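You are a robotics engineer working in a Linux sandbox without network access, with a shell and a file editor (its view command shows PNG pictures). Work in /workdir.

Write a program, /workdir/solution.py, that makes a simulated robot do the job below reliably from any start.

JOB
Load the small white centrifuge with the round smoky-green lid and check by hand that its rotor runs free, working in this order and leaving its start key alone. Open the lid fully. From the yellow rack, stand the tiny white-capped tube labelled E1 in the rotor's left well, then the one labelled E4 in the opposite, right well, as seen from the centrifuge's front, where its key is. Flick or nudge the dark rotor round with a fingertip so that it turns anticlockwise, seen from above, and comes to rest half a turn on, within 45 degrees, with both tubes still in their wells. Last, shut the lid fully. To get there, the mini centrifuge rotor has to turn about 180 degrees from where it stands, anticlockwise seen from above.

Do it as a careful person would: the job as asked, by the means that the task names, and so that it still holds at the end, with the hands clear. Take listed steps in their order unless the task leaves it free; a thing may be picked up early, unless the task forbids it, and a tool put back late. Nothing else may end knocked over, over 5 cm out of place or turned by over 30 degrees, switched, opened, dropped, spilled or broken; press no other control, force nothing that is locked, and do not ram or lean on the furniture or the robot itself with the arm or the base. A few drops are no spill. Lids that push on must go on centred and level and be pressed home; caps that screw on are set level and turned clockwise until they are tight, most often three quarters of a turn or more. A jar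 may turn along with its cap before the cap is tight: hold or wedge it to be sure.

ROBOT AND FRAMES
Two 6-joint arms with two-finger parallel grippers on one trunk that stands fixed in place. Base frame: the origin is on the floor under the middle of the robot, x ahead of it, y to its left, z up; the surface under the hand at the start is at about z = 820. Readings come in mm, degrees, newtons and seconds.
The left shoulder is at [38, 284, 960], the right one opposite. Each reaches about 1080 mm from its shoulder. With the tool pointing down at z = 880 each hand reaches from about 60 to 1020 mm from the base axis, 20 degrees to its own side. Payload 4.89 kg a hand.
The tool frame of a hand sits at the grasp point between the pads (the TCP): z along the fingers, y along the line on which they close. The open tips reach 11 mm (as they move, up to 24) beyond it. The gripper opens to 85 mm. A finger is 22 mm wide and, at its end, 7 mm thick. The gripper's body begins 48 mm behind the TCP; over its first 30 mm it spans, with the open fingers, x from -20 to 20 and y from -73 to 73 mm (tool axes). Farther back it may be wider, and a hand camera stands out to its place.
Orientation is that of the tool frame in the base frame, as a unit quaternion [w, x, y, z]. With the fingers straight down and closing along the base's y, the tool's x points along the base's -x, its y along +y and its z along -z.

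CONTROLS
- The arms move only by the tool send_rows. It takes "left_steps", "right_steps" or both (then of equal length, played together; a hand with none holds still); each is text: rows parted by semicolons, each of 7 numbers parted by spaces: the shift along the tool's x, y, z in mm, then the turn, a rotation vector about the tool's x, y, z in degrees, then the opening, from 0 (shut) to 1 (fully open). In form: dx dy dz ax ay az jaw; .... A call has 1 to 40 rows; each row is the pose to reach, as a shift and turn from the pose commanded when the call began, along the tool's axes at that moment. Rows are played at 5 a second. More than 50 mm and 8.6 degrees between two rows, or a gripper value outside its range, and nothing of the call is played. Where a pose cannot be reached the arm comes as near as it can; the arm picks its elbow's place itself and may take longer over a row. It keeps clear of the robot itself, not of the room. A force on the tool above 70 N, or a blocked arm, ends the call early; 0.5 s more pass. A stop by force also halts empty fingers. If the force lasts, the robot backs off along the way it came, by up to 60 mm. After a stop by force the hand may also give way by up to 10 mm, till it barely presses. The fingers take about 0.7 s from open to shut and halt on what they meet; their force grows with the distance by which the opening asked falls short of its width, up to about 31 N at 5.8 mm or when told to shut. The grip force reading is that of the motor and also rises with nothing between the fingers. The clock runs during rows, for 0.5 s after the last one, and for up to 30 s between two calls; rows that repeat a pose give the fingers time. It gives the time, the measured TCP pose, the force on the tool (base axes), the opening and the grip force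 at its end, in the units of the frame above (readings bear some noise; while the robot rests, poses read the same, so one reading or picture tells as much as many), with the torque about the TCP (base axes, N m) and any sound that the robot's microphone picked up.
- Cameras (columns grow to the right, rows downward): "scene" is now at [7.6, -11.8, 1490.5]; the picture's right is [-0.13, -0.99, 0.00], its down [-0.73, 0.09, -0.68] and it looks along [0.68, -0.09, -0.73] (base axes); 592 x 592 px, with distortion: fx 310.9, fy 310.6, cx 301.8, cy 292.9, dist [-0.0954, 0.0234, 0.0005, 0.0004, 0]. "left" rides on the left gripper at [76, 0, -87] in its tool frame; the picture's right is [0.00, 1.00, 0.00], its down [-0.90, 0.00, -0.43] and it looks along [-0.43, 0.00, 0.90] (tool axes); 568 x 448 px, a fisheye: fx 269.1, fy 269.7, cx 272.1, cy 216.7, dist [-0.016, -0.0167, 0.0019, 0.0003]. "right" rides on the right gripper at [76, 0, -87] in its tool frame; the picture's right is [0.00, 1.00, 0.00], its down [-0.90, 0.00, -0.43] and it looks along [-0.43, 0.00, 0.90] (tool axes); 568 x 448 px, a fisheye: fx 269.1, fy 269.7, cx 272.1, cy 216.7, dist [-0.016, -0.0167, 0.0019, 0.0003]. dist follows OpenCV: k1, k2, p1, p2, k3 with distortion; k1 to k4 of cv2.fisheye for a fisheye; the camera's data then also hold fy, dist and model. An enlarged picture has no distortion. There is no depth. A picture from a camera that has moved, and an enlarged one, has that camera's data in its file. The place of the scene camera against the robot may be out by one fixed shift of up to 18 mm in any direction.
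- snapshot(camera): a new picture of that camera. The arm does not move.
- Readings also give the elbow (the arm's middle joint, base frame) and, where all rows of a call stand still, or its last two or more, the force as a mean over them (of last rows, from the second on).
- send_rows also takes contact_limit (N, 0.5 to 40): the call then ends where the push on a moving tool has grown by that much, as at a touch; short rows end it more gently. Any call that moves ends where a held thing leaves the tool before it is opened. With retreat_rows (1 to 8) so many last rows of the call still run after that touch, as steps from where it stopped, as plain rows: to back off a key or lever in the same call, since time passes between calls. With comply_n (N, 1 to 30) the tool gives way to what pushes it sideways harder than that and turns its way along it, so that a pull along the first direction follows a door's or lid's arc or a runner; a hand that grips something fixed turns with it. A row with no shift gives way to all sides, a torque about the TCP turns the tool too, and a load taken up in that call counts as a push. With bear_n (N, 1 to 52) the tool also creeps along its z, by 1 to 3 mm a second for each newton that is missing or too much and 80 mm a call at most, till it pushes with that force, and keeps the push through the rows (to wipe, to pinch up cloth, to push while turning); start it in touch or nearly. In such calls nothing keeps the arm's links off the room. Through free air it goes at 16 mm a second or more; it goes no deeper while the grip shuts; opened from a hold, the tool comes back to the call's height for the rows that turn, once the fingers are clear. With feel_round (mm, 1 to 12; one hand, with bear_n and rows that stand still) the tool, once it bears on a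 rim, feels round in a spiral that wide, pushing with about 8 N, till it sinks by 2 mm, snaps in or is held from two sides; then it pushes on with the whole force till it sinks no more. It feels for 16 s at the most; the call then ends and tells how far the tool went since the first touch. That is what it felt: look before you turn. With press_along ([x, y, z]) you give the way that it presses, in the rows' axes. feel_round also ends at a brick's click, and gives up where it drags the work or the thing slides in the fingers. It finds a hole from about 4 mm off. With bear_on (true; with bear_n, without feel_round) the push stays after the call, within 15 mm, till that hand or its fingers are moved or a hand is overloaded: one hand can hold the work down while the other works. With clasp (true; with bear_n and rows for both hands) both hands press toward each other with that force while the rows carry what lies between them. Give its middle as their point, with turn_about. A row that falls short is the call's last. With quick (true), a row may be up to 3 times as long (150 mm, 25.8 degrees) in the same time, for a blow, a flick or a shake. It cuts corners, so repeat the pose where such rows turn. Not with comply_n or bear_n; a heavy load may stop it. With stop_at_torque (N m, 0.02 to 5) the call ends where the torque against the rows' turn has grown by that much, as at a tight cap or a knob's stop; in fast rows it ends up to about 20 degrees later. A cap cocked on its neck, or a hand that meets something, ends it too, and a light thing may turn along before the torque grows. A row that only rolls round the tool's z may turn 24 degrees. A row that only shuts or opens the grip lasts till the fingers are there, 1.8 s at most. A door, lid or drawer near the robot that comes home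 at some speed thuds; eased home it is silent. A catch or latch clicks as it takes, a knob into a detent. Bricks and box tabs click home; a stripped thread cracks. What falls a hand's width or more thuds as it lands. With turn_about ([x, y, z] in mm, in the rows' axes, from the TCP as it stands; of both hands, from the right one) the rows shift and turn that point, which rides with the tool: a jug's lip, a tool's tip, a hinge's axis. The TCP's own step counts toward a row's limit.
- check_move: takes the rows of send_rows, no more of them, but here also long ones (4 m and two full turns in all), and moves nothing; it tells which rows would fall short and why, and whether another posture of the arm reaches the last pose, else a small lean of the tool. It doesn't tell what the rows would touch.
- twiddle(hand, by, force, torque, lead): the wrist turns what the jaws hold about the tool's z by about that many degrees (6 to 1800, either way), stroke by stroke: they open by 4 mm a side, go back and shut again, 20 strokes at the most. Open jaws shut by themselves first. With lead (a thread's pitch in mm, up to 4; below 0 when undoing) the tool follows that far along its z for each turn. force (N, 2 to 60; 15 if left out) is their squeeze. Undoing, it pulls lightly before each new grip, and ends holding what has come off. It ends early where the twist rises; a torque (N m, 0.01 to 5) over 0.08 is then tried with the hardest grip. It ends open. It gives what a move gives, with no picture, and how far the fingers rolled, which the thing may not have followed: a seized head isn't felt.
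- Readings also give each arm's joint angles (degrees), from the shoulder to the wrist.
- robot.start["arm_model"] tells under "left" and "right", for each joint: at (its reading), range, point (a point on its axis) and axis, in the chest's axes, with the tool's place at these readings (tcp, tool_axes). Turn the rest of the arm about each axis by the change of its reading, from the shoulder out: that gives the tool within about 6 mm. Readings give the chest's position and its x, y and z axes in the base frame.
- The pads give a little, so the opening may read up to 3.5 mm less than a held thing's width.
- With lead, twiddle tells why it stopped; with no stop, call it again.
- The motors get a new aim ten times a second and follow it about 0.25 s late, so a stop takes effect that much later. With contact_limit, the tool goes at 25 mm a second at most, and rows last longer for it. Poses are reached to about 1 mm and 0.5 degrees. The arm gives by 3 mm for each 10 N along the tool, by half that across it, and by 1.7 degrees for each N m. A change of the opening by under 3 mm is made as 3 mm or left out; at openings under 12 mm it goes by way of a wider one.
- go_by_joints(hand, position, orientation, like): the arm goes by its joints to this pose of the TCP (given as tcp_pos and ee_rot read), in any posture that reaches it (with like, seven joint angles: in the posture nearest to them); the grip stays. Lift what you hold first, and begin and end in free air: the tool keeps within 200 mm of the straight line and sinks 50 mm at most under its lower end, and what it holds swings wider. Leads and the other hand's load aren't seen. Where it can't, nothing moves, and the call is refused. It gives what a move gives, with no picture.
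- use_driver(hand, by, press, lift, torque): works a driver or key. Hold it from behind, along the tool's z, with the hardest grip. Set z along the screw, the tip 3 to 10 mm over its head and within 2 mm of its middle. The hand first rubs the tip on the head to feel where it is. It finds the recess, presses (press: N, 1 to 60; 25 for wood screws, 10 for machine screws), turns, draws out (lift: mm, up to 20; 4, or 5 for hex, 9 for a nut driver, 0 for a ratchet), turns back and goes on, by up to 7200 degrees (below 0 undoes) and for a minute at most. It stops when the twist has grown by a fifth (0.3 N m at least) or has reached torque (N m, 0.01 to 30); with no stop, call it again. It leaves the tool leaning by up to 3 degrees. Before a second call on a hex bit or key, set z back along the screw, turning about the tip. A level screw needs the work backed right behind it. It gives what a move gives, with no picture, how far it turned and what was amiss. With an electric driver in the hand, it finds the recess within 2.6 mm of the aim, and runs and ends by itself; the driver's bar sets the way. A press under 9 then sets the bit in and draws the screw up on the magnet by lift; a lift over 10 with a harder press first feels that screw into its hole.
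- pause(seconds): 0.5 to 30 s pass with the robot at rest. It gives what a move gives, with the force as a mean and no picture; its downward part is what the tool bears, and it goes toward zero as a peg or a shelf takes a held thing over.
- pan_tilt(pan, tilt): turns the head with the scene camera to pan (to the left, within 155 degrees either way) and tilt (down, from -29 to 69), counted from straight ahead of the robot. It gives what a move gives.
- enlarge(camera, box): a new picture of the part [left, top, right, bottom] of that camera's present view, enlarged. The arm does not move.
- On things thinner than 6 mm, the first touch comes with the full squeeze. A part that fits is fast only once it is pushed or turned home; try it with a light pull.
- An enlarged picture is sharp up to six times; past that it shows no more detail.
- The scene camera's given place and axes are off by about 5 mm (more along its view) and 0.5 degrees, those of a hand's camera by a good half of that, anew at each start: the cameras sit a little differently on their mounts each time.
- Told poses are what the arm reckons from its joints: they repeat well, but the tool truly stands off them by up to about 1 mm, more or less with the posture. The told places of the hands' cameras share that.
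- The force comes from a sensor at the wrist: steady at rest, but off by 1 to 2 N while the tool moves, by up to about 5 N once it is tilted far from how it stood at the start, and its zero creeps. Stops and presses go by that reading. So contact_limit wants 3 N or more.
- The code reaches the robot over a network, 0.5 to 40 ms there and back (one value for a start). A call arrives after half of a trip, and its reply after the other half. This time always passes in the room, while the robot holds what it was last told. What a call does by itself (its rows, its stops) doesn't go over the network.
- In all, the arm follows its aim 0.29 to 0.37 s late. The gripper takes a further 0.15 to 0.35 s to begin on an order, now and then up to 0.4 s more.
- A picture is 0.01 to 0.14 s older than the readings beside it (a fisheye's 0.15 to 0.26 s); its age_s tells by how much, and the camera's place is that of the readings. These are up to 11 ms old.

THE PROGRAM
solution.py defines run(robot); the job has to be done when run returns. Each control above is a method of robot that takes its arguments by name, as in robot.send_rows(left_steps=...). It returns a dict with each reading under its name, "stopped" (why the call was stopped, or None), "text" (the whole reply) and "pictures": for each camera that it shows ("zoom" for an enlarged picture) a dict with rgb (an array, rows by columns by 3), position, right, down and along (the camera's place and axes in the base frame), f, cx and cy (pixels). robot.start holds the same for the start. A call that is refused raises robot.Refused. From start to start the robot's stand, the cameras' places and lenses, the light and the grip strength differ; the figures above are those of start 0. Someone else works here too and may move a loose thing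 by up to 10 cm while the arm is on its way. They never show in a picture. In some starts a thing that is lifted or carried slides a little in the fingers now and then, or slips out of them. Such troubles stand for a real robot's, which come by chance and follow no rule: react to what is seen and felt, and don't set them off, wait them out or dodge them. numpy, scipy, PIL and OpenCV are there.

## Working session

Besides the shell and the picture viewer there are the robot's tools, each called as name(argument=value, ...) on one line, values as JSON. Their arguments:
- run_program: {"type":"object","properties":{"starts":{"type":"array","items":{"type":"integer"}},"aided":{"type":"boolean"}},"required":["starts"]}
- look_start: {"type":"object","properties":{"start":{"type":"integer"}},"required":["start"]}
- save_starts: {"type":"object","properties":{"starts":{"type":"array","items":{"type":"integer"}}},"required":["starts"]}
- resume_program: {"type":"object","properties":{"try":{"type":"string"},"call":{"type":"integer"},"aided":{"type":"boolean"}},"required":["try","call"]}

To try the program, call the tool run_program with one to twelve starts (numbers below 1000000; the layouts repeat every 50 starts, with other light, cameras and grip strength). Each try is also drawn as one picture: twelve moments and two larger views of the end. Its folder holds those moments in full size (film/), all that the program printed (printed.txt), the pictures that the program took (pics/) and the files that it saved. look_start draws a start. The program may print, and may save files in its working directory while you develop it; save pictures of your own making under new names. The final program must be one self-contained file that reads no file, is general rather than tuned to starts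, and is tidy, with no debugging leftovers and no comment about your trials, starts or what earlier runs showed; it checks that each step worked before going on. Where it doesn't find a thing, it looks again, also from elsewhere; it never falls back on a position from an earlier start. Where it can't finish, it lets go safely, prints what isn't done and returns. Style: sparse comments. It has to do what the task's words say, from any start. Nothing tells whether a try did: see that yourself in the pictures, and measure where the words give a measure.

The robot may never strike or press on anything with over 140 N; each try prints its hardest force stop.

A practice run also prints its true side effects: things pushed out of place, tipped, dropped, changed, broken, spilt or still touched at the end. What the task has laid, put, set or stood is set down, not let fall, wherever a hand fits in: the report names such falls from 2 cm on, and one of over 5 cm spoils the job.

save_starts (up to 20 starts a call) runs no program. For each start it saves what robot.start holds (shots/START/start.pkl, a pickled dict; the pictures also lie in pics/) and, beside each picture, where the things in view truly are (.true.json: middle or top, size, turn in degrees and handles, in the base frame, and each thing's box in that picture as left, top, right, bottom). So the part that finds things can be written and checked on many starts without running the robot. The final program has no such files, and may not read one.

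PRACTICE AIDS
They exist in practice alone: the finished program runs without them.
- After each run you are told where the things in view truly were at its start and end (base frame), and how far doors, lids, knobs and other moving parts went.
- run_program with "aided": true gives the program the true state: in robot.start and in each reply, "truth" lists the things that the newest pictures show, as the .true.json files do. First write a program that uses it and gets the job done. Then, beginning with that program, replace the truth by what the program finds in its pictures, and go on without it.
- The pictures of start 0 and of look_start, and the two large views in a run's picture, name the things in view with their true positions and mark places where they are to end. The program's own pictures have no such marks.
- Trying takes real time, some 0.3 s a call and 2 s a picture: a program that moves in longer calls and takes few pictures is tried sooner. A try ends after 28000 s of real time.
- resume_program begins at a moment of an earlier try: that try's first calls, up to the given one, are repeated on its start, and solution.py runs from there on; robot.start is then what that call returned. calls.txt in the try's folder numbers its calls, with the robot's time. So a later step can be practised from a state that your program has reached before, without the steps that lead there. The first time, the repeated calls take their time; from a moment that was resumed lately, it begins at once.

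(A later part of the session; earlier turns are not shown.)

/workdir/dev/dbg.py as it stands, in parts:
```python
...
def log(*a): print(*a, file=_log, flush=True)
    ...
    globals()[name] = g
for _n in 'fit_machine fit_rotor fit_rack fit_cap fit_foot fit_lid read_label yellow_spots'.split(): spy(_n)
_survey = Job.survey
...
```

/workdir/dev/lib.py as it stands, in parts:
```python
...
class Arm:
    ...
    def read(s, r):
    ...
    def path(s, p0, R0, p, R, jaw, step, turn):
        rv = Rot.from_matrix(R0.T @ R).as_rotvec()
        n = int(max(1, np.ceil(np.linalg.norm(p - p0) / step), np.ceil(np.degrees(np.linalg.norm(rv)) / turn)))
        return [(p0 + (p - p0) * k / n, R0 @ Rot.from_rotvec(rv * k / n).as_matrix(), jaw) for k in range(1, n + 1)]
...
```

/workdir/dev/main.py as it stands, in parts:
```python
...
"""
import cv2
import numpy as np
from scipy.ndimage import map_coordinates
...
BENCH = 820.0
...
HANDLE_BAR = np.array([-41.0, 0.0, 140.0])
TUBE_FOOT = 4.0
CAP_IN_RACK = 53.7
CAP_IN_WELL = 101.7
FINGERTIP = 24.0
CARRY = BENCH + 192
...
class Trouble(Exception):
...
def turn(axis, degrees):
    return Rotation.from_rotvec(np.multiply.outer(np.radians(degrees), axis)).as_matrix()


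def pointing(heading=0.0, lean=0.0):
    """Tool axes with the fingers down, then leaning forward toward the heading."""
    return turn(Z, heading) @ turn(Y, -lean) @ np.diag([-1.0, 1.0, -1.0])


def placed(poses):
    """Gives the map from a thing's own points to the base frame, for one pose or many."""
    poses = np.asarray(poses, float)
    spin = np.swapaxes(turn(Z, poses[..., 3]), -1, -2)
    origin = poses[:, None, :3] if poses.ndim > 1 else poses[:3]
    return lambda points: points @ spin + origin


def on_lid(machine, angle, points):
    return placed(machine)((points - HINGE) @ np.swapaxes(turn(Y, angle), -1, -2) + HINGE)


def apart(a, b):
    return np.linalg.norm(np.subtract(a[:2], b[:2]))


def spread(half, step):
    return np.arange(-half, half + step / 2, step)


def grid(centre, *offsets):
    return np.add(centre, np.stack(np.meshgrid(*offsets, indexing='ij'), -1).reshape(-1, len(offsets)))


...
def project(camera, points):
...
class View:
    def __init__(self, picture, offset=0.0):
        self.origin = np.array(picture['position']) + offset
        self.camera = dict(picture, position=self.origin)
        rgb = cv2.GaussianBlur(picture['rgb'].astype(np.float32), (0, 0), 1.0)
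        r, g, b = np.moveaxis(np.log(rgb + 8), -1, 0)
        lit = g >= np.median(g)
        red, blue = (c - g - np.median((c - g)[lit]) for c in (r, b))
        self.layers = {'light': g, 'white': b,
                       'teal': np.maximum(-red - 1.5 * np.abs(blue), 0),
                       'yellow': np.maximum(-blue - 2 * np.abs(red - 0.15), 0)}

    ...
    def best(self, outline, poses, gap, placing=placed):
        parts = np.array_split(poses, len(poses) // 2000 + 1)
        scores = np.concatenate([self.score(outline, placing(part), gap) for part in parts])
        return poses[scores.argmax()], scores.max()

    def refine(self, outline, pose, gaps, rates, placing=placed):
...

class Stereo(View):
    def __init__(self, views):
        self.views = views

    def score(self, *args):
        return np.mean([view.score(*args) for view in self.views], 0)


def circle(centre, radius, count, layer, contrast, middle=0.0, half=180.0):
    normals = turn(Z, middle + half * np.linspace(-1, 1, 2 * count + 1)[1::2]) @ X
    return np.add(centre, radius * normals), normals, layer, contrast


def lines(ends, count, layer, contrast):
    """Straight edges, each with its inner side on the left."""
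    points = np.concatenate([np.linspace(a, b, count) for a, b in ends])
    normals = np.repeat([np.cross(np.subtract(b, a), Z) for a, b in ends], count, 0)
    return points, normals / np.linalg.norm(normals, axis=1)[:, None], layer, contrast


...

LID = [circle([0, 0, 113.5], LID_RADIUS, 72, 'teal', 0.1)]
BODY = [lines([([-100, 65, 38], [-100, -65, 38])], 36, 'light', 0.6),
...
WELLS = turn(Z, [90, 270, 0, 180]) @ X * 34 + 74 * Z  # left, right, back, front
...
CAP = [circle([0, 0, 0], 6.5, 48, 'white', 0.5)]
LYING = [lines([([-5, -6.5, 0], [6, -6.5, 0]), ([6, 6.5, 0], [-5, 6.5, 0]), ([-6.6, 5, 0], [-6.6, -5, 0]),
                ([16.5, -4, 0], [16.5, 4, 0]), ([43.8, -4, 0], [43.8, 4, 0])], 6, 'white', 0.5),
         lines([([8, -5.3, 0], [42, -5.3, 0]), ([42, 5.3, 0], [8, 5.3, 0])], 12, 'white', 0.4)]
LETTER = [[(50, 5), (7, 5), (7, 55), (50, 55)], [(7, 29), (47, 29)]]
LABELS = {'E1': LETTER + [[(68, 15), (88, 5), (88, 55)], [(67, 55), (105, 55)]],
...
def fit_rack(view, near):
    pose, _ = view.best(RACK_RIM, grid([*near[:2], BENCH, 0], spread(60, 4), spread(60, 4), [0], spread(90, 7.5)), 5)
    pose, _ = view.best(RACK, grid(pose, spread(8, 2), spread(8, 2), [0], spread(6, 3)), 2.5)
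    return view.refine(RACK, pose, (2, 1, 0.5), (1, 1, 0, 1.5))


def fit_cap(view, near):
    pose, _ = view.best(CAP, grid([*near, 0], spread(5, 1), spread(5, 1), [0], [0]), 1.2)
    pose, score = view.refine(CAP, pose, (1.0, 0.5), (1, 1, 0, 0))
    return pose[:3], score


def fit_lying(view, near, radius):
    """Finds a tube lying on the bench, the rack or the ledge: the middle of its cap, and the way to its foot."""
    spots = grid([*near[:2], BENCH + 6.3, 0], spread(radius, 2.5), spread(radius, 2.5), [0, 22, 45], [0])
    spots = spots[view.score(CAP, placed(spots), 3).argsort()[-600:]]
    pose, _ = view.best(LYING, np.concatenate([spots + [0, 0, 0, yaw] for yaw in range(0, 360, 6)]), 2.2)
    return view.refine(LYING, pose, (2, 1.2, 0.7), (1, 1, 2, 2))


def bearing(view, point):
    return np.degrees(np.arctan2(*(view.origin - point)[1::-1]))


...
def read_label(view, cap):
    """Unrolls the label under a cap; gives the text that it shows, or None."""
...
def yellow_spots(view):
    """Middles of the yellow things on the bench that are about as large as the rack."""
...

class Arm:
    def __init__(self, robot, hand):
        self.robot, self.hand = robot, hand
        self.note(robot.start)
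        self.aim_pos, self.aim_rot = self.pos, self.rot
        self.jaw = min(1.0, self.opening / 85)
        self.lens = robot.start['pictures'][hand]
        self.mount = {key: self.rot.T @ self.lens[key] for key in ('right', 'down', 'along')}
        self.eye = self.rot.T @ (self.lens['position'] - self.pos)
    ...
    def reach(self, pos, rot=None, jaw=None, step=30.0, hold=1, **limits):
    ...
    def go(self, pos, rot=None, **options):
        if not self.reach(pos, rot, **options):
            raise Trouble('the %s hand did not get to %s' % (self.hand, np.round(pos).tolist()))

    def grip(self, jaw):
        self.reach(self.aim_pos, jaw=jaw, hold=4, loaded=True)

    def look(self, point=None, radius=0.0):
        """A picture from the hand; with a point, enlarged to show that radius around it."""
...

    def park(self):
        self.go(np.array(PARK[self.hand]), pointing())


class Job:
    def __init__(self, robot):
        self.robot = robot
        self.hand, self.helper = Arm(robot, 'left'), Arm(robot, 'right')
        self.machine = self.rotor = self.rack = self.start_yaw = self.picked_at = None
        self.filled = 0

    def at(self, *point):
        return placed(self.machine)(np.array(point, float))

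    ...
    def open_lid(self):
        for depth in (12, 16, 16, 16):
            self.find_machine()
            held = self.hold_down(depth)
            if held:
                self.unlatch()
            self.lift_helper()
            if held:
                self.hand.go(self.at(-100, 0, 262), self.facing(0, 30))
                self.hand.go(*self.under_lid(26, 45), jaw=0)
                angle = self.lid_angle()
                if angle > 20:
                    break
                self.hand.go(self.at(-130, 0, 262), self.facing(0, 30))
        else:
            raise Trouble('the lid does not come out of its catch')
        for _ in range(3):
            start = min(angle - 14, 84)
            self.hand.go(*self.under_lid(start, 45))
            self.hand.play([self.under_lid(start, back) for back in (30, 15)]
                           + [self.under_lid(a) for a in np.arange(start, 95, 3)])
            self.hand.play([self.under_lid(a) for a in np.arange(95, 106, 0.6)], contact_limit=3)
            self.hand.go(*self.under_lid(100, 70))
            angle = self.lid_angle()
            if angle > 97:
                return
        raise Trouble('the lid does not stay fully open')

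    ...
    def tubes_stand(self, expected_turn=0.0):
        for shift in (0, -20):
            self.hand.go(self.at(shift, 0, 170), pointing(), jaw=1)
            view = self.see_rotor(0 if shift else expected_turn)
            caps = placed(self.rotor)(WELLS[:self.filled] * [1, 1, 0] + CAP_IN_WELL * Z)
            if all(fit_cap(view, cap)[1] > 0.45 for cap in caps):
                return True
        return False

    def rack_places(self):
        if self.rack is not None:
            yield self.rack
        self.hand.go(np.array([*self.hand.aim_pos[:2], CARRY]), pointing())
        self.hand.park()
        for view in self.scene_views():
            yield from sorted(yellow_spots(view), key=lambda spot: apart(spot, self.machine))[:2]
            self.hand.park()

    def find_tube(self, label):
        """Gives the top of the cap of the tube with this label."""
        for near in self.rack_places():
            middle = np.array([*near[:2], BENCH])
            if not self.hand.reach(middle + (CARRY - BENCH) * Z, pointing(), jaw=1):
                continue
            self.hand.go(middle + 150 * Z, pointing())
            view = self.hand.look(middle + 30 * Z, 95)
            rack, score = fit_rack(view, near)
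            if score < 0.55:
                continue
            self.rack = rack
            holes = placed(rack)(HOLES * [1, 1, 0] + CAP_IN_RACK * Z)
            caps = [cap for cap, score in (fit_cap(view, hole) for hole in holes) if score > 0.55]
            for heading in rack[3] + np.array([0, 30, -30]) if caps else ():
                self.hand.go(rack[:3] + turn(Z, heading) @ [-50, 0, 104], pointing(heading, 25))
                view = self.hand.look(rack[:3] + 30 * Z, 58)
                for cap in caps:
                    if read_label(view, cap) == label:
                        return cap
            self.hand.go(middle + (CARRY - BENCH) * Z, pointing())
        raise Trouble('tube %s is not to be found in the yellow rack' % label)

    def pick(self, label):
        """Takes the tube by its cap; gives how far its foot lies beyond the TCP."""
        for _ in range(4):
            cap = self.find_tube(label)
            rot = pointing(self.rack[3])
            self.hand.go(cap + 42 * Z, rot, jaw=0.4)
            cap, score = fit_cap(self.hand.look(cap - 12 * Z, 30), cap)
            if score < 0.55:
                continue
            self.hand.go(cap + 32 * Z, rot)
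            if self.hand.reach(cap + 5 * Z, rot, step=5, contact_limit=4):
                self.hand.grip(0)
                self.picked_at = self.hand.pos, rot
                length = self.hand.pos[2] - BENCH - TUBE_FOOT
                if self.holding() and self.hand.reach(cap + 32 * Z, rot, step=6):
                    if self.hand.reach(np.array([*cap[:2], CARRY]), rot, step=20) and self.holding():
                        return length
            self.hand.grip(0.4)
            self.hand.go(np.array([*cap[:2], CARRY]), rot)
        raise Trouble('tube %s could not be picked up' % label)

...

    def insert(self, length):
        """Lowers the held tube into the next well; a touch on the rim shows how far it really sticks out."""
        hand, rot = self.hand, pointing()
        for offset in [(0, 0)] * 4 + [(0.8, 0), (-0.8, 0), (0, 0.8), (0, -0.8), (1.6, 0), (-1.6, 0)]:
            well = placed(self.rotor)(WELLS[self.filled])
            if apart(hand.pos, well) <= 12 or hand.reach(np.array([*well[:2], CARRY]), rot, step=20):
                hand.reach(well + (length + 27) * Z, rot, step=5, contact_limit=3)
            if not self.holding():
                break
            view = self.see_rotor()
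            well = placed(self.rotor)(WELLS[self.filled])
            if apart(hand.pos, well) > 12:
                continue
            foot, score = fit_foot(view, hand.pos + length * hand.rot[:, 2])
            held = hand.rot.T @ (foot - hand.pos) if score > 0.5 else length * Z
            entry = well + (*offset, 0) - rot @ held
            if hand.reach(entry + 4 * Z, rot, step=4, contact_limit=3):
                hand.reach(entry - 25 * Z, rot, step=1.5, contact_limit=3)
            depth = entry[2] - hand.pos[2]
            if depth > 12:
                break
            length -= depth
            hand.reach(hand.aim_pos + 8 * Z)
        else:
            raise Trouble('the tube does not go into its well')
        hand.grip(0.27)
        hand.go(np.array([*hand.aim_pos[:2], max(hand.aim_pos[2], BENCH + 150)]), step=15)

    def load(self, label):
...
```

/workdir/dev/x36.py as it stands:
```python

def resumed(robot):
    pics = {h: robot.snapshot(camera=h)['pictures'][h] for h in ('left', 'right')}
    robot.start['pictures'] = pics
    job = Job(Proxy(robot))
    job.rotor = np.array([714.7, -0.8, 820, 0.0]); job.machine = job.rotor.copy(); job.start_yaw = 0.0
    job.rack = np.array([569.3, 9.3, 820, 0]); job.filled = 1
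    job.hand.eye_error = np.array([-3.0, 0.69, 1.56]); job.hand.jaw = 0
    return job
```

View /workdir/m.png

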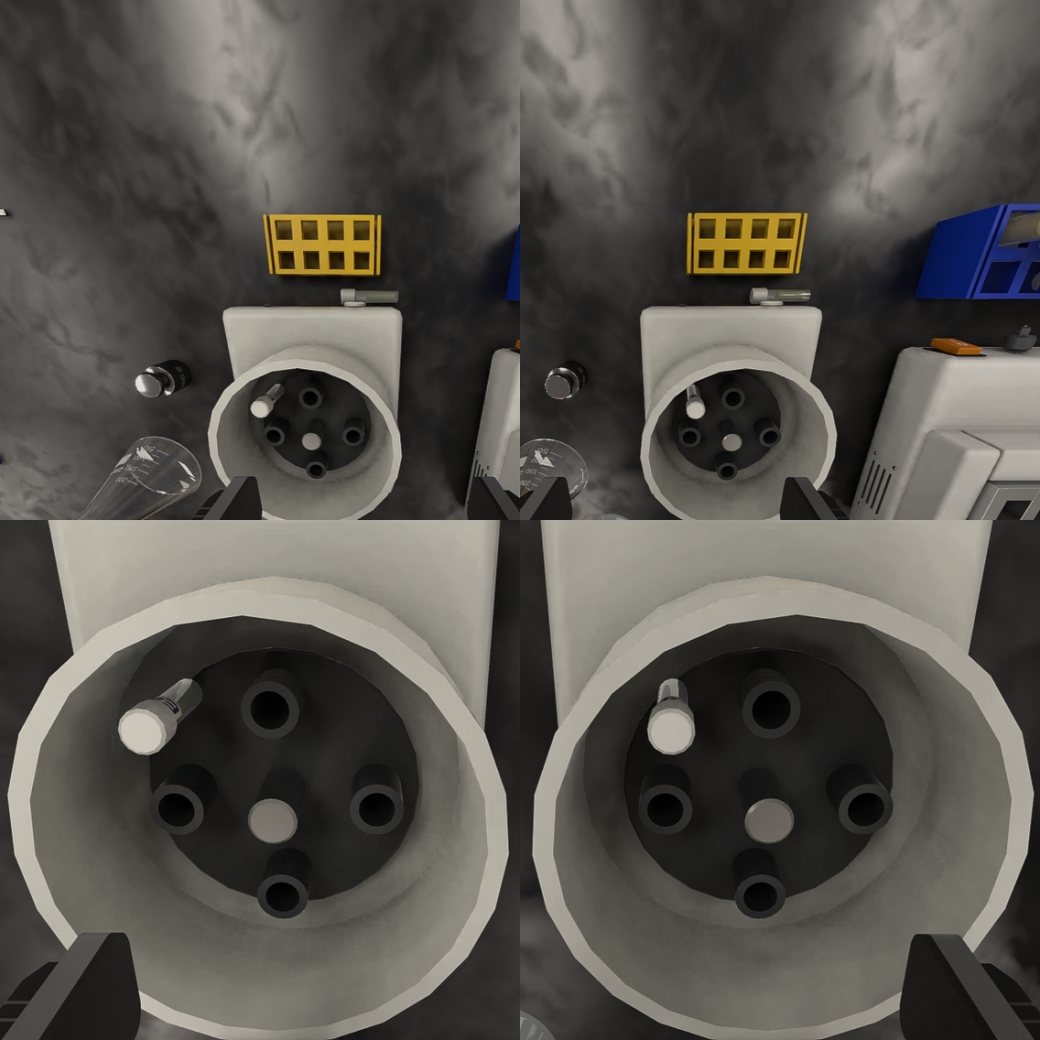

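```bash
cd /workdir && python - <<'E'
s=open('dev/main.py').read()
def rep(a,b,n=1):
    global s
    assert s.count(a)==n,(s.count(a),a)
    s=s.replace(a,b)
def between(a,b,new):
    global s
    i=s.index(a); j=s.index(b,i); s=s[:i]+new+s[j:]
rep('import cv2\n','from itertools import product\n\nimport cv2\n')
rep('TUBE_FOOT = 4.0\n','TUBE_LENGTH = 49.7\nCAP_WIDTH = 13.0\n')
rep('''def on_lid(''','''def within(pose, points):
    return np.moveaxis((points - pose[:3]) @ turn(Z, pose[3]), -1, 0)


def tube_axis(poses):
    """A loose tube's pose is the middle of its cap, then the heading and the dip toward its foot."""
    return turn(Z, poses[..., 3]) @ turn(Y, poses[..., 4]) @ X


def on_lid(''')
between('class Stereo(View):','def circle(','''class Stereo(View):
    """Several views of a loose tube, whose outline is turned to face each of them."""

    def __init__(self, views):
        self.views = views

    def score(self, outline, poses, gap):
        scores, along = [], tube_axis(poses)
        for view in self.views:
            side = np.cross(view.origin - poses[:, :3], along)
            side /= np.linalg.norm(side, axis=1)[:, None]
            frame = np.stack([along, side, np.cross(along, side)], 1)
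            scores.append(view.score(outline, lambda points: points @ frame + poses[:, None, :3], gap))
        return np.mean(scores, 0)


''')
rep('''LID = [circle''','''def tube_end(x, radius, side):
    around = turn(X, spread(70, 20)) @ Z * side
    return x * X + radius * around, around + around[:, 2:] * X, 'white', 0.5


LID = [circle''')
between('LYING = [','LETTER = ','''BLOB = [circle([0, 0, 0], 6.5, 10, 'white', 0.5)]
TUBE = [tube_end(-6.5, 6.5, -1), tube_end(6.5, 6.5, 1), tube_end(43.5, 5.3, 1),
        lines([([-5, -6.5, 0], [5, -6.5, 0]), ([5, 6.5, 0], [-5, 6.5, 0])], 6, 'white', 0.5),
        lines([([9, -5.3, 0], [42, -5.3, 0]), ([42, 5.3, 0], [9, 5.3, 0])], 10, 'white', 0.4)]
''')
between('def fit_lying(','def bearing(','''def fit_loose(views, spots):
    """Finds a tube, standing, leaning or lying, whose cap is at one of the spots."""
    spots = np.c_[spots, np.zeros((len(spots), 2))]
    scores = np.concatenate([views.score(BLOB, part, 3) for part in np.array_split(spots, 40)])
    ways = grid(0, [0], [0], [0], np.arange(0, 360, 10), np.arange(0, 91, 15))
    poses = (spots[scores.argsort()[-200:], None] + ways).reshape(-1, 5)
    pose, _ = views.best(TUBE, poses, 2.5, np.asarray)
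    return views.refine(TUBE, pose, (2, 1.2, 0.7), (1, 1, 2, 2, 3), np.asarray)


''')
rep('''class Arm:''','''def finger_reach(opening):
    return FINGERTIP - 13 * (opening / 85) ** 2.5


def gripper_points(width):
    """The room, in tool axes, that the gripper and its camera need to shut on something this wide."""
    parts = [grid(0, spread(75, 15) + 28, spread(45, 15), [-76, -118, -200])]
    for back in (0, 3, 7, 13, 20, 28, 36, 44, 56, 68, 80, 93):
        outer = min(width / 2 + 5 + np.interp(back, (6, 7, 36, 44, 93), (7, 12, 12, 24, 63)), 73)
        across = np.linspace(width / 2, outer, 5)
        parts.append(grid(0, spread(1, 0.5) * (11 if back < 40 else 20), [*across, *-across],
                          [finger_reach(width) - back]))
    return np.concatenate(parts)


class Arm:''')
rep('''        self.filled = 0

''','''        self.filled, self.other_caps = 0, []

''')
rep('''            yield from sorted(yellow_spots(view), key=lambda spot: apart(spot, self.machine))[:2]
''','''            spots = [spot for spot in yellow_spots(view) if apart(spot, self.machine) < 350]
            yield from sorted(spots, key=lambda spot: apart(spot, self.machine))
''')
rep('''                    if read_label(view, cap) == label:
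                        return cap
''','''                    if read_label(view, cap) == label:
                        self.other_caps = [within(rack, other) for other in caps if other is not cap]
                        return cap
''')
between('    def pick(self, label):','    def insert(','''    def take(self, pos, rot, width=CAP_WIDTH):
        """Comes down on a tube and lifts it; tells whether the fingers shut on it."""
        hand, jaw = self.hand, self.hand.jaw
        if hand.reach(pos + 27 * Z, rot, contact_limit=4) and hand.reach(pos, rot, step=5, contact_limit=4):
            hand.grip(0)
        held = self.holding(width)
        if held:
            self.picked_at = hand.pos, rot
        else:
            hand.grip(jaw)
        hand.reach(hand.aim_pos + 27 * Z, step=6)
        hand.rise(step=20)
        return held

    def holding(self, width=CAP_WIDTH):
        return self.hand.jaw == 0 and abs(self.hand.opening - width) < 4

    def pick(self, label):
        """Takes the tube by its cap; gives how far its foot lies beyond the TCP."""
        for _ in range(4):
            cap = self.find_tube(label)
            rot = pointing(self.rack[3])
            self.hand.go(cap + 42 * Z, rot, jaw=0.4)
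            cap, score = fit_cap(self.hand.look(cap - 12 * Z, 30), cap)
            if score > 0.55 and self.take(cap + 5 * Z, rot):
                return self.picked_at[0][2] - cap[2] + TUBE_LENGTH
        raise Trouble('tube %s could not be picked up' % label)

    def caps_in_wells(self):
        return placed(self.rotor)(WELLS[:self.filled] * [1, 1, 0] + CAP_IN_WELL * Z)

    def known_caps(self):
        return [*self.caps_in_wells(), *map(placed(self.rack), self.other_caps)]

    def look_round(self, middle, radius, height):
        """Three views of a place, with the hand keeping away from the open lid."""
        x, y, _ = within(self.machine, middle)
        views = []
        for heading in (55, -55, 0):
            self.hand.go(self.at(min(x + 30, -10), y, height), pointing(heading), jaw=1)
            views.append(self.hand.look(middle, radius))
        return Stereo(views)

    def find_loose(self, places):
        for place in places:
            self.hand.rise()
            views = self.look_round(place + 30 * Z, 150, 215)
            spots = grid(place, spread(110, 2.5), spread(110, 2.5), np.arange(7, 100, 6))
            for cap in self.known_caps():
                spots = spots[np.linalg.norm(spots - cap + 15 * Z, axis=1) > 22]
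            tube, score = fit_loose(views, spots)
            if score > 0.4:
                views = self.look_round(tube[:3] + 18 * tube_axis(tube), 50, max(140, tube[2] - BENCH + 75))
                tube, score = fit_loose(views, grid(tube[:3], spread(8, 2), spread(8, 2), spread(12, 3)))
                if score > 0.45:
                    return tube
        raise Trouble('a tube has slipped out and is not to be seen')

    def relief(self, points):
        """How high things stand under these points, with a margin around each."""
        (x, y, _), (u, v, _) = within(self.machine, points), within(self.rack, points)
        r = np.hypot(x, y)
        parts = [(45, (abs(x + 7) < 95) & (abs(y) < 77)), (40, np.hypot(x + 95, y - 35) < 17),
                 (52, r < 73), (112, abs(r - 68.5) < 5), (82, r < 10), (280, (abs(x - 105) < 40) & (abs(y) < 77)),
                 (22, (abs(u) < 23) & (abs(v) < 48))]
        for top in (*placed(self.rotor)(WELLS), *self.known_caps()):
            parts.append((top[2] - BENCH, np.linalg.norm((points - top)[:, :2], axis=1) < 10))
        return BENCH + np.max([height * inside for height, inside in parts], 0)

    def plan_grasp(self, tube):
        """Of the grasps that touch nothing else, gives the one with the fingers most nearly along the tube."""
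        axis, grasps = tube_axis(tube), []
        shapes = {width: gripper_points(width) for width in (CAP_WIDTH, 10.6, TUBE_LENGTH)}
        for heading, lean in product((tube[3] + np.arange(0, 180, 15) + 90) % 180 - 90, spread(45, 15)):
            rot = pointing(heading, lean)
            _, across, along = axis @ rot
            holds = [(0, CAP_WIDTH), (18, 10.6)] * (abs(across) < 0.2) + [(18, TUBE_LENGTH)] * (abs(across) > 0.98)
            for (down, width), aside, bite in product(holds, spread(7, 3.5), (3, 4.5, 7, 12)):
                pos = tube[:3] + down * axis - rot @ [aside, 0, finger_reach(width) - bite]
                merit = 30 * along * (along > 0.65) + min(bite, 9) / 2 - (abs(aside) + down / 3) / 3
                grasps.append((merit - abs(lean) / 15 - abs(heading) / 90, pos, rot, width))
        for _, pos, rot, width in sorted(grasps, key=lambda grasp: -grasp[0]):
            points = pos + shapes[width] @ rot.T
            if (points[:, 2] > self.relief(points) + 0.8).all():
                return pos, rot, width
        return None

    def draw_rack(self):
        """Draws the rack a little away from the machine with one finger, to make room between them."""
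        rot = pointing(self.rack[3] + 90)
        above, behind, drawn = placed(self.rack)(np.array([[-16, -6, 150], [-16, -6, 27], [-50, -6, 27]]))
        self.hand.go(above, rot, jaw=1)
        if self.hand.reach(behind, step=6, contact_limit=3):
            self.hand.reach(drawn, step=3, contact_limit=6)
            self.hand.reach(self.hand.aim_pos + 0.1 * (behind - drawn))
        self.hand.rise()

    def set_down(self, foot, axis, spot):
        """Stands the held tube at the spot if the grasp allows, else lays it there with its foot toward the robot."""
        upright = axis[2] > 0.65
        rots = pointing(*grid(0, spread(120, 15), spread(60, 1)).T)
        rot = rots[np.argmax(rots @ axis @ -(Z if upright else X) + (rots[:, 1, 1] - rots[:, 2, 2]) / 200)]
        pos = spot + (0 if upright else 6) * Z - rot @ foot
        self.hand.go(np.array([*pos[:2], CARRY]), rot, step=20)
        if self.hand.reach(pos + 12 * Z, contact_limit=3):
            self.hand.reach(pos - 6 * Z, step=1, contact_limit=3)
        self.hand.grip(self.hand.opening / 85 + 0.25)
        self.hand.rise()

    def retrieve(self):
        """Works a tube that has slipped out upright, a grasp at a time, then takes it as pick does."""
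        places = [self.at(x, y, 0) for x, y in ((-130, 0), (-30, 0), (-270, 0), (-170, -170), (-170, 170))]
        for _ in range(8):
            self.hand.rise()
            self.see_rack(self.rack)
            tube = self.find_loose(places)
            grasp = self.plan_grasp(tube)
            if grasp is None:
                if apart(tube, self.rack) > 90 or apart(self.rack, self.machine) > 160:
                    break
                self.draw_rack()
                continue
            pos, rot, width = grasp
            self.hand.rise()
            self.hand.go(np.array([*pos[:2], CARRY]), rot, jaw=(width + 10) / 85)
            if self.take(pos, rot, width):
                axis = tube_axis(tube) @ rot
                foot = (tube[:3] - self.picked_at[0]) @ rot + (TUBE_LENGTH - 6.5) * axis
                if axis[2] > 0.99 and width == CAP_WIDTH:
                    return foot[2]
                spot = placed(self.rack)(-90 * X)
                self.set_down(foot, axis, spot)
                places.insert(0, spot)
        raise Trouble('a tube has slipped out and could not be picked up again')

''')
rep('''            caps = placed(self.rotor)(WELLS[:self.filled] * [1, 1, 0] + CAP_IN_WELL * Z)
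            if all(fit_cap(view, cap)[1] > 0.45 for cap in caps):
''','''            if all(fit_cap(view, cap)[1] > 0.45 for cap in self.caps_in_wells()):
''')
between('    def find_tube(self, label):','            holes = placed(rack)','''    def see_rack(self, near):
        """Gives a view from above if the rack is there, and updates its pose."""
        middle = np.array([*near[:2], BENCH])
        if not self.hand.reach(middle + (CARRY - BENCH) * Z, pointing(), jaw=1):
            return None
        self.hand.go(middle + 150 * Z, pointing())
        view = self.hand.look(middle + 30 * Z, 95)
        rack, score = fit_rack(view, near)
        if score < 0.55:
            return None
        self.rack = rack
        return view

    def find_tube(self, label):
        """Gives the top of the cap of the tube with this label."""
        for near in self.rack_places():
            view, rack = self.see_rack(near), self.rack
            if view is None:
                continue
''')
rep('''            self.hand.go(middle + (CARRY - BENCH) * Z, pointing())
        raise Trouble('tube %s is not''','''            self.hand.rise()
        raise Trouble('tube %s is not''')
rep('''    def park(self):''','''    def rise(self, **options):
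        self.go(np.array([*self.aim_pos[:2], max(self.aim_pos[2], CARRY)]), **options)

    def park(self):''')
rep('''        self.hand.go(np.array([*self.hand.aim_pos[:2], CARRY]), pointing())
        self.hand.park()''','''        self.hand.rise()
        self.hand.park()''')
rep('''        for _ in range(3):
            self.insert(self.pick(label))
''','''        for attempt in range(4):
            self.insert(self.retrieve() if attempt else self.pick(label))
''')
open('dev/main.py','w').write(s)
E
python -c "
import sys; sys.path.insert(0,'dev'); import main"
sed -i "s/fit_foot fit_lid read_label/fit_foot fit_loose fit_lid read_label/" dev/dbg.py
cat > dev/tly.py <<'E'
import sys,glob,pickle,numpy as np,time,cv2
sys.path.insert(0,'dev')
from main import *
np.set_printoptions(precision=1,suppress=True)
V=[]
for f in sorted(glob.glob('runs/023_start36/p*.pkl')):
    d=pickle.load(open(f,'rb')); V.append(View(d['pic'],d['R']@d['off']))
for vs,c in ((V[4:6],[585,0,820]),(V[6:8],[700,0,820]),(V[4:6],[450,0,820])):
    t=time.time(); p,s=fit_loose(Stereo(vs),grid(c,spread(110 if c[0]>700 else 70,2.5),spread(110,2.5),np.arange(7,100,6)));print(p,s,p[:3]+18.5*tube_axis(p),time.time()-t)
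E
python dev/tly.py
```

```text
[584.5  29.1 831.8 -17.5  91.1] 0.5497852 [584.1  29.2 813.3] 0.9160482883453369
[680.1 -32.2 916.5  33.6  90.1] 0.8823017 [680.1 -32.2 898. ] 0.9540352821350098
[489.3  88.9 874.3 107.5  58.8] 0.0936344 [486.4  98.  858.5] 0.8105218410491943
```

```bash
cd /workdir && cat > dev/tly.py <<'E'
import sys,glob,pickle,numpy as np,time,cv2
sys.path.insert(0,'dev')
import main
from main import *
np.set_printoptions(precision=1,suppress=True)
V=[]
for f in sorted(glob.glob('runs/023_start36/p*.pkl'))+sorted(glob.glob('runs/020_start35/p*.pkl')):
    d=pickle.load(open(f,'rb')); V.append(View(d['pic'],d['R']@d['off']))
for add,k in ((8,1),(40,0.6),(100,0.35),(100,0.6)):
  for v in V:
    rgb=cv2.GaussianBlur(v.camera['rgb'].astype(np.float32),(0,0),1.0); v.layers['white']=np.log(rgb[...,2]+add)/k
  print(add,k)
  for vs,c,r in ((V[4:6],[565,0,820],80),(V[6:8],[700,0,820],70),(V[4:6],[450,0,820],70),(V[0:2],[550,0,820],100),(V[8:10],[560,-50,820],80),(V[0:2],[600,-150,820],90),(V[0:2],[600,170,820],90)):
    p,s=fit_loose(Stereo(vs),grid(c,spread(r,2.5),spread(r,2.5),np.arange(7,100,6)));print('  ',p,round(s,2),p[:3]+18.5*tube_axis(p))
E
python dev/tly.py
```

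```text
8 1
   [584.5  29.1 831.8 -17.5  91.1] 0.55 [584.1  29.2 813.3]
   [680.1 -32.2 916.5  33.6  90.1] 0.88 [680.1 -32.2 898. ]
   [508.6  72.4 908.2 147.5  52.4] 0.11 [499.1  78.5 893.6]
   [584.4 -13.7 836.  260.7  74.4] 0.64 [583.6 -18.6 818.2]
   [599.2 -26.5 834.6 269.1  11.9] 0.72 [599.  -44.6 830.8]
   [679.7 -63.3 915.5 353.2 -23. ] 0.35 [696.7 -65.3 922.7]
   [656.2 172.7 835.5  76.2  56.3] 0.44 [658.6 182.7 820.2]
40 0.6
   [606.5  67.9 819.2  78.6  83. ] 0.56 [606.9  70.1 800.8]
   [680.4 -32.4 915.9  -1.7  90.3] 0.9 [680.3 -32.4 897.4]
   [503.   76.1 899.1 125.4  55.8] 0.12 [497.   84.6 883.8]
   [584.2 -13.7 833.8 259.2  75. ] 0.55 [583.3 -18.4 815.9]
   [599.3 -26.5 833.6 268.9  12. ] 0.71 [599.  -44.5 829.8]
   [678.7 -62.8 917.  352.  -17.4] 0.38 [696.1 -65.3 922.5]
   [649.8 153.1 876.9  72.3  66.2] 0.47 [652.1 160.2 860. ]
100 0.35
   [606.5  67.8 819.   77.7  83. ] 0.56 [607.   70.  800.7]
   [680.5 -32.4 915.6   4.9  90.3] 0.9 [680.4 -32.4 897.1]
   [504.1  75.3 900.9 128.9  54.6] 0.14 [497.3  83.6 885.8]
   [584.  -13.5 830.5 261.8  75. ] 0.51 [583.3 -18.2 812.7]
   [598.3 -61.6 831.4  13.9  90.3] 0.74 [598.2 -61.7 812.9]
   [680.5 -63.2 915.9 350.6 -17.9] 0.39 [697.9 -66.  921.5]
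   [650.4 153.9 875.3  72.3  66.5] 0.48 [652.6 160.9 858.3]
100 0.6
   [607.1  27.5 828.2  90.2   1.2] 0.51 [607.   46.  827.8]
   [680.1 -32.3 915.9  31.2  90. ] 0.8 [680.2 -32.3 897.4]
   [501.3  76.6 897.5 124.7  55.8] 0.09 [495.3  85.2 882.2]
   [584.2 -13.7 829.3 260.2  75.7] 0.36 [583.4 -18.2 811.4]
   [598.3 -62.  832.7   5.9  90. ] 0.54 [598.3 -62.  814.2]
   [678.9 -63.  915.2 353.1 -24.8] 0.32 [695.6 -65.  922.9]
   [654.  165.7 851.2  77.7  59.7] 0.38 [656.  174.9 835.3]
```

```bash
cd /workdir && python - <<'E'
s=open('dev/main.py').read()
s=s.replace('''        return np.mean(scores, 0)
''','''        return np.mean(scores, 0) * (poses[:, 2] + TUBE_LENGTH * along[:, 2] > BENCH - 9)
''')
open('dev/main.py','w').write(s)
E
python dev/tly.py
```

```text
8 1
   [607.   27.5 828.4  89.7   1.1] 0.65 [607.1  46.  828. ]
   [680.1 -32.2 916.5  33.6  90.1] 0.88 [680.1 -32.2 898. ]
   [508.6  72.4 908.2 147.5  52.4] 0.11 [499.1  78.5 893.6]
   [584.9  27.4 848.1 270.9   2.9] 0.55 [585.2   8.9 847.1]
   [599.2 -26.5 834.6 269.1  11.9] 0.72 [599.  -44.6 830.8]
   [679.7 -63.3 915.5 353.2 -23. ] 0.35 [696.7 -65.3 922.7]
   [650.6 155.6 870.2  69.   65. ] 0.44 [653.4 162.9 853.4]
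40 0.6
   [607.1  27.6 828.2  90.1   1.2] 0.67 [607.1  46.1 827.8]
   [680.4 -32.4 915.9  -1.7  90.3] 0.9 [680.3 -32.4 897.4]
   [503.   76.1 899.1 125.4  55.8] 0.12 [497.   84.6 883.8]
   [578.1  17.6 893.2 134.3  74.3] 0.35 [574.6  21.2 875.4]
   [599.3 -26.5 833.6 268.9  12. ] 0.71 [599.  -44.5 829.8]
   [678.7 -62.8 917.  352.  -17.4] 0.38 [696.1 -65.3 922.5]
   [649.8 153.1 876.9  72.3  66.2] 0.47 [652.1 160.2 860. ]
100 0.35
   [607.1  27.6 827.9  90.1   0.9] 0.68 [607.1  46.1 827.6]
   [680.5 -32.4 915.6   4.9  90.3] 0.9 [680.4 -32.4 897.1]
   [504.1  75.3 900.9 128.9  54.6] 0.14 [497.3  83.6 885.8]
   [577.4  18.2 889.8 128.2  74.3] 0.33 [574.3  22.1 872. ]
   [599.3 -26.5 833.3 268.9  12.5] 0.7 [599.  -44.5 829.3]
   [680.5 -63.2 915.9 350.6 -17.9] 0.39 [697.9 -66.  921.5]
   [650.4 153.9 875.3  72.3  66.5] 0.48 [652.6 160.9 858.3]
100 0.6
   [607.1  27.5 828.2  90.2   1.2] 0.51 [607.   46.  827.8]
   [680.1 -32.3 915.9  31.2  90. ] 0.8 [680.2 -32.3 897.4]
   [501.3  76.6 897.5 124.7  55.8] 0.09 [495.3  85.2 882.2]
   [620.3  61.9 863.4  87.4  77.7] 0.37 [620.5  65.8 845.3]
   [599.4 -26.5 833.6 268.8  12.3] 0.55 [599.  -44.5 829.7]
   [678.9 -63.  915.2 353.1 -24.8] 0.32 [695.6 -65.  922.9]
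   [653.5 164.  854.8  77.8  60.4] 0.38 [655.5 172.9 838.7]
```

```bash
cd /workdir && cat > dev/tly2.py <<'E'
import sys,glob,pickle,numpy as np,time,cv2
sys.path.insert(0,'dev')
from main import *
np.set_printoptions(precision=2,suppress=True)
V=[]
for f in sorted(glob.glob('runs/023_start36/p*.pkl'))+sorted(glob.glob('runs/020_start35/p*.pkl')):
    d=pickle.load(open(f,'rb')); V.append(View(d['pic'],d['R']@d['off']))
for v in V:
    rgb=cv2.GaussianBlur(v.camera['rgb'].astype(np.float32),(0,0),1.0); v.layers['white']=np.log(rgb[...,2]+40)/0.6
S=Stereo(V[8:10])
for p in ([599,-62.5,829,90,0],[599,-26,829,270,0]):
    p,s=S.refine(TUBE,np.array(p,float),(2,1.2,.7),(1,1,2,2,3),np.asarray); print(p,s,[S.score([o],p[None],.7)[0].round(2) for o in TUBE],[S.score(TUBE,p[None],g)[0].round(2) for g in (2.5,2,1.2)])
ims=[]
for v,c in ((V[8],[599,-44,828]),(V[9],[599,-44,828]),(V[10],[599,-44,828]),(V[4],[607,46,828]),(V[5],[607,46,828])):
    g=grid(c,spread(15,.1),spread(35,.1),[0]);u,w=project(v.camera,g)
    ims.append(cv2.remap(v.camera['rgb'],u.reshape(301,-1).astype('f'),w.reshape(301,-1).astype('f'),1)[::2,::2])
ims.append(ims[0]*0)
cv2.imwrite('m.png',np.vstack([np.hstack(ims[:3]),np.hstack(ims[3:])])[:,:,::-1])
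E
python dev/tly2.py
```

```text
[597.9  -62.9  833.88  85.84   7.5 ] 0.8517394 [np.float32(0.85), np.float32(0.61), np.float32(0.84), np.float32(0.85), np.float32(0.96)] [np.float32(0.94), np.float32(0.93), np.float32(0.92)]
[599.35 -26.59 833.78 269.    13.26] 0.7085812 [np.float32(0.65), np.float32(0.37), np.float32(0.87), np.float32(0.5), np.float32(0.93)] [np.float32(0.91), np.float32(0.88), np.float32(0.8)]
```

View /workdir/m.png

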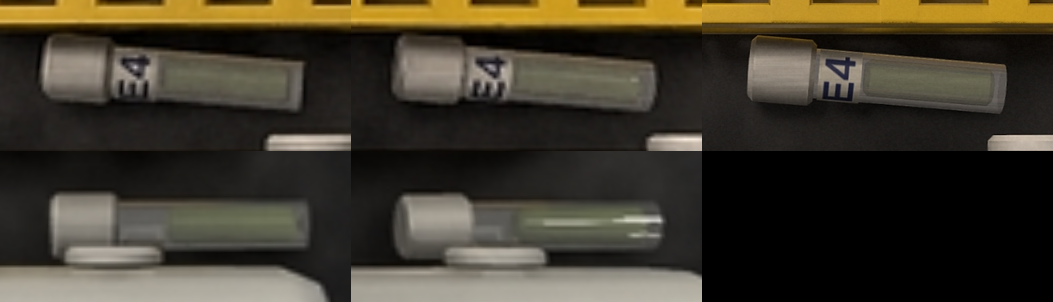

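```bash
cd /workdir && python - <<'E'
s=open('dev/main.py').read()
def rep(a,b,n=1):
    global s
    assert s.count(a)==n,(s.count(a),a)
    s=s.replace(a,b)
rep('''            side = np.cross(view.origin - poses[:, :3], along)
            side /= np.linalg.norm(side, axis=1)[:, None]
''','''            sight = poses[:, :3] - view.origin
            side = np.cross(along, sight) * np.copysign(1, np.sum(along * sight, 1))[:, None]
            side /= np.linalg.norm(side, axis=1)[:, None]
''')
rep('''    return views.refine(TUBE, pose, (2, 1.2, 0.7), (1, 1, 2, 2, 3), np.asarray)
''','''    reverse = np.array([*pose[:3] + 37 * tube_axis(pose), pose[3] + 180, -pose[4]])
    fits = [views.refine(TUBE, start, (2, 1.2, 0.7), (1, 1, 2, 2, 3), np.asarray) for start in (pose, reverse)]
    return max(fits, key=lambda fit: fit[1])
''')
rep("'white': b,\n","'white': b, 'pale': np.log(rgb[..., 2] + 40),\n")
rep("around[:, 2:] * X, 'white', 0.5","around[:, 2:] * X, 'pale', 0.3")
rep("6.5, 10, 'white', 0.5)","6.5, 10, 'pale', 0.3)")
rep("[-5, 6.5, 0])], 6, 'white', 0.5)","[-5, 6.5, 0])], 6, 'pale', 0.3)")
rep("[9, 5.3, 0])], 10, 'white', 0.4)","[9, 5.3, 0])], 10, 'pale', 0.25)")
open('dev/main.py','w').write(s)
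E
sed -i 's/for add,k in .*/for add,k in ((40,0.6),):/' dev/tly.py; python dev/tly.py
cat > dev/x4.py <<'E'
DROPS = [(-130, -22, 192), (-40, -30, 192), (-155, -21, 130), (-100, -25, 192), (-15, -33, 192), (-85, -27, 192)]
def run(robot):
    job = resumed(robot); h = job.hand
    job.picked_at = (np.array([559.1, -21.7, 878.7]), pointing())
    try:
        for d in DROPS:
            log('=== DROP', d); h.rise(); h.go(job.at(*d[:2], 192), pointing()); h.go(job.at(*d)); h.grip(0.27)
            log('=== LENGTH', job.retrieve())
        job.insert(55); job.filled += 1; log('=== STAND', job.tubes_stand())
    except Trouble as t: log('=== TROUBLE', t)
_plan = Job.plan_grasp
def plan(s, tube):
    g = _plan(s, tube); log('    PLAN', g and (g[0], 'z', g[1][:, 2], 'y', g[1][:, 1], g[2], 'own', (tube[:3] - g[0]) @ g[1])); return g
Job.plan_grasp = plan
E
cat > dev/rs.py <<'E'
import sys,re,numpy as np
sys.path.insert(0,'dev')
from main import tube_axis
np.set_printoptions(precision=1,suppress=True)
tr=''
for l in open(sys.argv[1]+'/log.txt'):
    l=l.rstrip()
    if ' PIC ' in l: tr=l[l.rindex('}')+1:]
    elif 'fit_loose' in l:
        m=re.search(r'\[(.*)\] (\S+)',l);p=np.array(m[1].split(),float);print('  fit mid',p[:3]+18.5*tube_axis(p),p[3:],m[2][:4],'true',tr.replace('.0',''))
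    elif '===' in l or 'PLAN' in l: print(l[:210])
    elif ('SHORT' in l or 'heard' in l or re.search(r'(take|set_down) 5 .* o (?!85)',l)) and l[0]=='#': print('   ',l[:135], 'HEARD' if 'heard' in l else '')
E
cat dev/main.py dev/dbg.py dev/x36.py dev/x4.py > solution.py
```

```text
40 0.6
   [607.1  28.5 823.2  90.2  -6.1] 0.65 [607.   46.9 825.2]
   [680.4 -32.4 915.9  -1.7  90.3] 0.89 [680.3 -32.4 897.4]
   [487.   87.5 874.4 307.3 -53.4] 0.15 [493.7  78.7 889.3]
   [570.3  26.4 851.8 298.8 -73.8] 0.4 [572.8  21.9 869.6]
   [597.6 -63.1 824.9 445.6  -5.9] 0.86 [599.  -44.8 826.8]
   [717.4 -67.9 922.8 532.3 -14.7] 0.38 [699.6 -65.5 927.5]
   [655.  167.7 844.1 247.6 -64.2] 0.48 [652.  160.2 860.8]
```

resume_program(try="019_start36", call=79, aided=true)

```text
start 36: the program crashed; ended at 178 s after 23 calls; force stops 0; side effects: none; picture: runs/024_start36/film.png
truly, at the start (base frame, mm): mini centrifuge lid middle [711.0, 0.0, 935.0], turned to -0.0 degrees (shut 0.0, open 100.0); micro tube middle [560.0, 41.0, 849.0], turned -84.0 degrees; micro tube middle [560.0, -21.0, 849.0], turned -104.0 degrees; sample tube middle [566.0, 221.0, 879.0], turned -92.0 degrees; sample tube middle [566.0, 192.0, 879.0], turned -100.0 degrees; sample tube middle [566.0, 250.0, 879.0], turned -75.0 degrees; sample tube middle [566.0, 279.0, 879.0], turned -74.0 degrees; sample tube middle [595.0, 279.0, 879.0], turned -102.0 degrees; sample tube middle [566.0, 308.0, 879.0], turned -115.0 degrees; sample tube middle [595.0, 308.0, 879.0], turned -101.0 degrees; block heater power switch middle [644.0, 186.0, 866.0], turned to -7.0 degrees (shut -7.0, open 7.0); block heater setpoint dial middle [641.0, 242.0, 862.0], turned to 0.0 degrees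 (shut 0.0, open 270.0); tube rack middle [580.0, 250.0, 847.0], turned -90.0 degrees; lab bottle middle [899.0, 240.0, 1206.0], turned -89.0 degrees; lab bottle middle [900.0, 141.0, 1206.0], turned -71.0 degrees; lab bottle middle [908.0, 346.0, 1223.0], turned -104.0 degrees
truly, at the end (base frame, mm): mini centrifuge lid middle [810.0, 0.0, 1012.0], turned to 100.0 degrees (shut 0.0, open 100.0); micro tube middle [715.0, 34.0, 897.0], turned -83.0 degrees; mini centrifuge left well top [715.0, 34.0, 872.0], turned -90.0 degrees; micro tube middle [523.0, -46.0, 826.0], turned -81.0 degrees; mini centrifuge right well top [715.0, -34.0, 872.0], turned -90.0 degrees; mini centrifuge rotor middle [715.0, 0.0, 876.0], turned to -0.0 degrees (shut 0.0, open 360.0); micro tube rack middle [570.0, 10.0, 831.0], turned -90.0 degrees; mini centrifuge start key middle [613.0, 35.0, 847.0], slid to -0.0 (shut 0.0, open 2.0); mini centrifuge middle [708.0, 0.0, 874.0], turned -90.0 degrees; test weight middle [680.0, -150.0, 843.0], turned 180.0 degrees; sample tube middle [566.0, 192.0, 879.0], turned -100.0 degrees; block heater power switch middle [644.0, 186.0, 866.0], turned to -7.0 degrees (shut -7.0, open 7.0); sample tube middle [566.0, 221.0, 879.0], turned -92.0 degrees; conical flask middle [790.0, -190.0, 890.0], turned -90.0 degrees; sample tube middle [566.0, 250.0, 879.0], turned -75.0 degrees; block heater setpoint dial middle [641.0, 242.0, 862.0], turned to 0.0 degrees (shut 0.0, open 270.0)
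truly, parts that move: mini centrifuge lid turns from 0 (shut) to 100 (open) degrees: -0 at the start, -0 to 100 on the way, 100 at the end; block heater power switch turns from -7 (shut) to 7 (open) degrees: -7 at the start, -7 to -7 on the way, -7 at the end; block heater setpoint dial turns from 0 (shut) to 270 (open) degrees: 0 at the start, 0 to 0 on the way, 0 at the end; mini centrifuge rotor turns from 0 (shut) to 360 (open) degrees: -0 at the start, -0 to -0 on the way, -0 at the end; mini centrifuge start key slides from 0 (shut) to 2 (open) mm: -0 at the start, -0 to -0 on the way, -0 at the end
Traceback (most recent call last):
  File "solution.py", line 925, in run
    log('=== LENGTH', job.retrieve())
                      ~~~~~~~~~~~~^^
  File "solution.py", line 692, in retrieve
    grasp = self.plan_grasp(tube)
  File "solution.py", line 930, in plan
    g = _plan(s, tube); log('    PLAN', g and (g[0], 'z', g[1][:, 2], 'y', g[1][:, 1], g[2], 'own', (tube[:3] - g[0]) @ g[1])); return g
  File "solution.py", line 652, in plan_grasp
    holds = [(0, CAP_WIDTH), (18, 10.6)] * (abs(across) < 0.2) + [(18, TUBE_LENGTH)] * (abs(across) > 0.98)
            ~~~~~~~~~~~~~~~~~~~~~~~~~~~~~^~~~~~~~~~~~~~~~~~~~~
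TypeError: can't multiply sequence by non-int of type 'numpy.bool'
```

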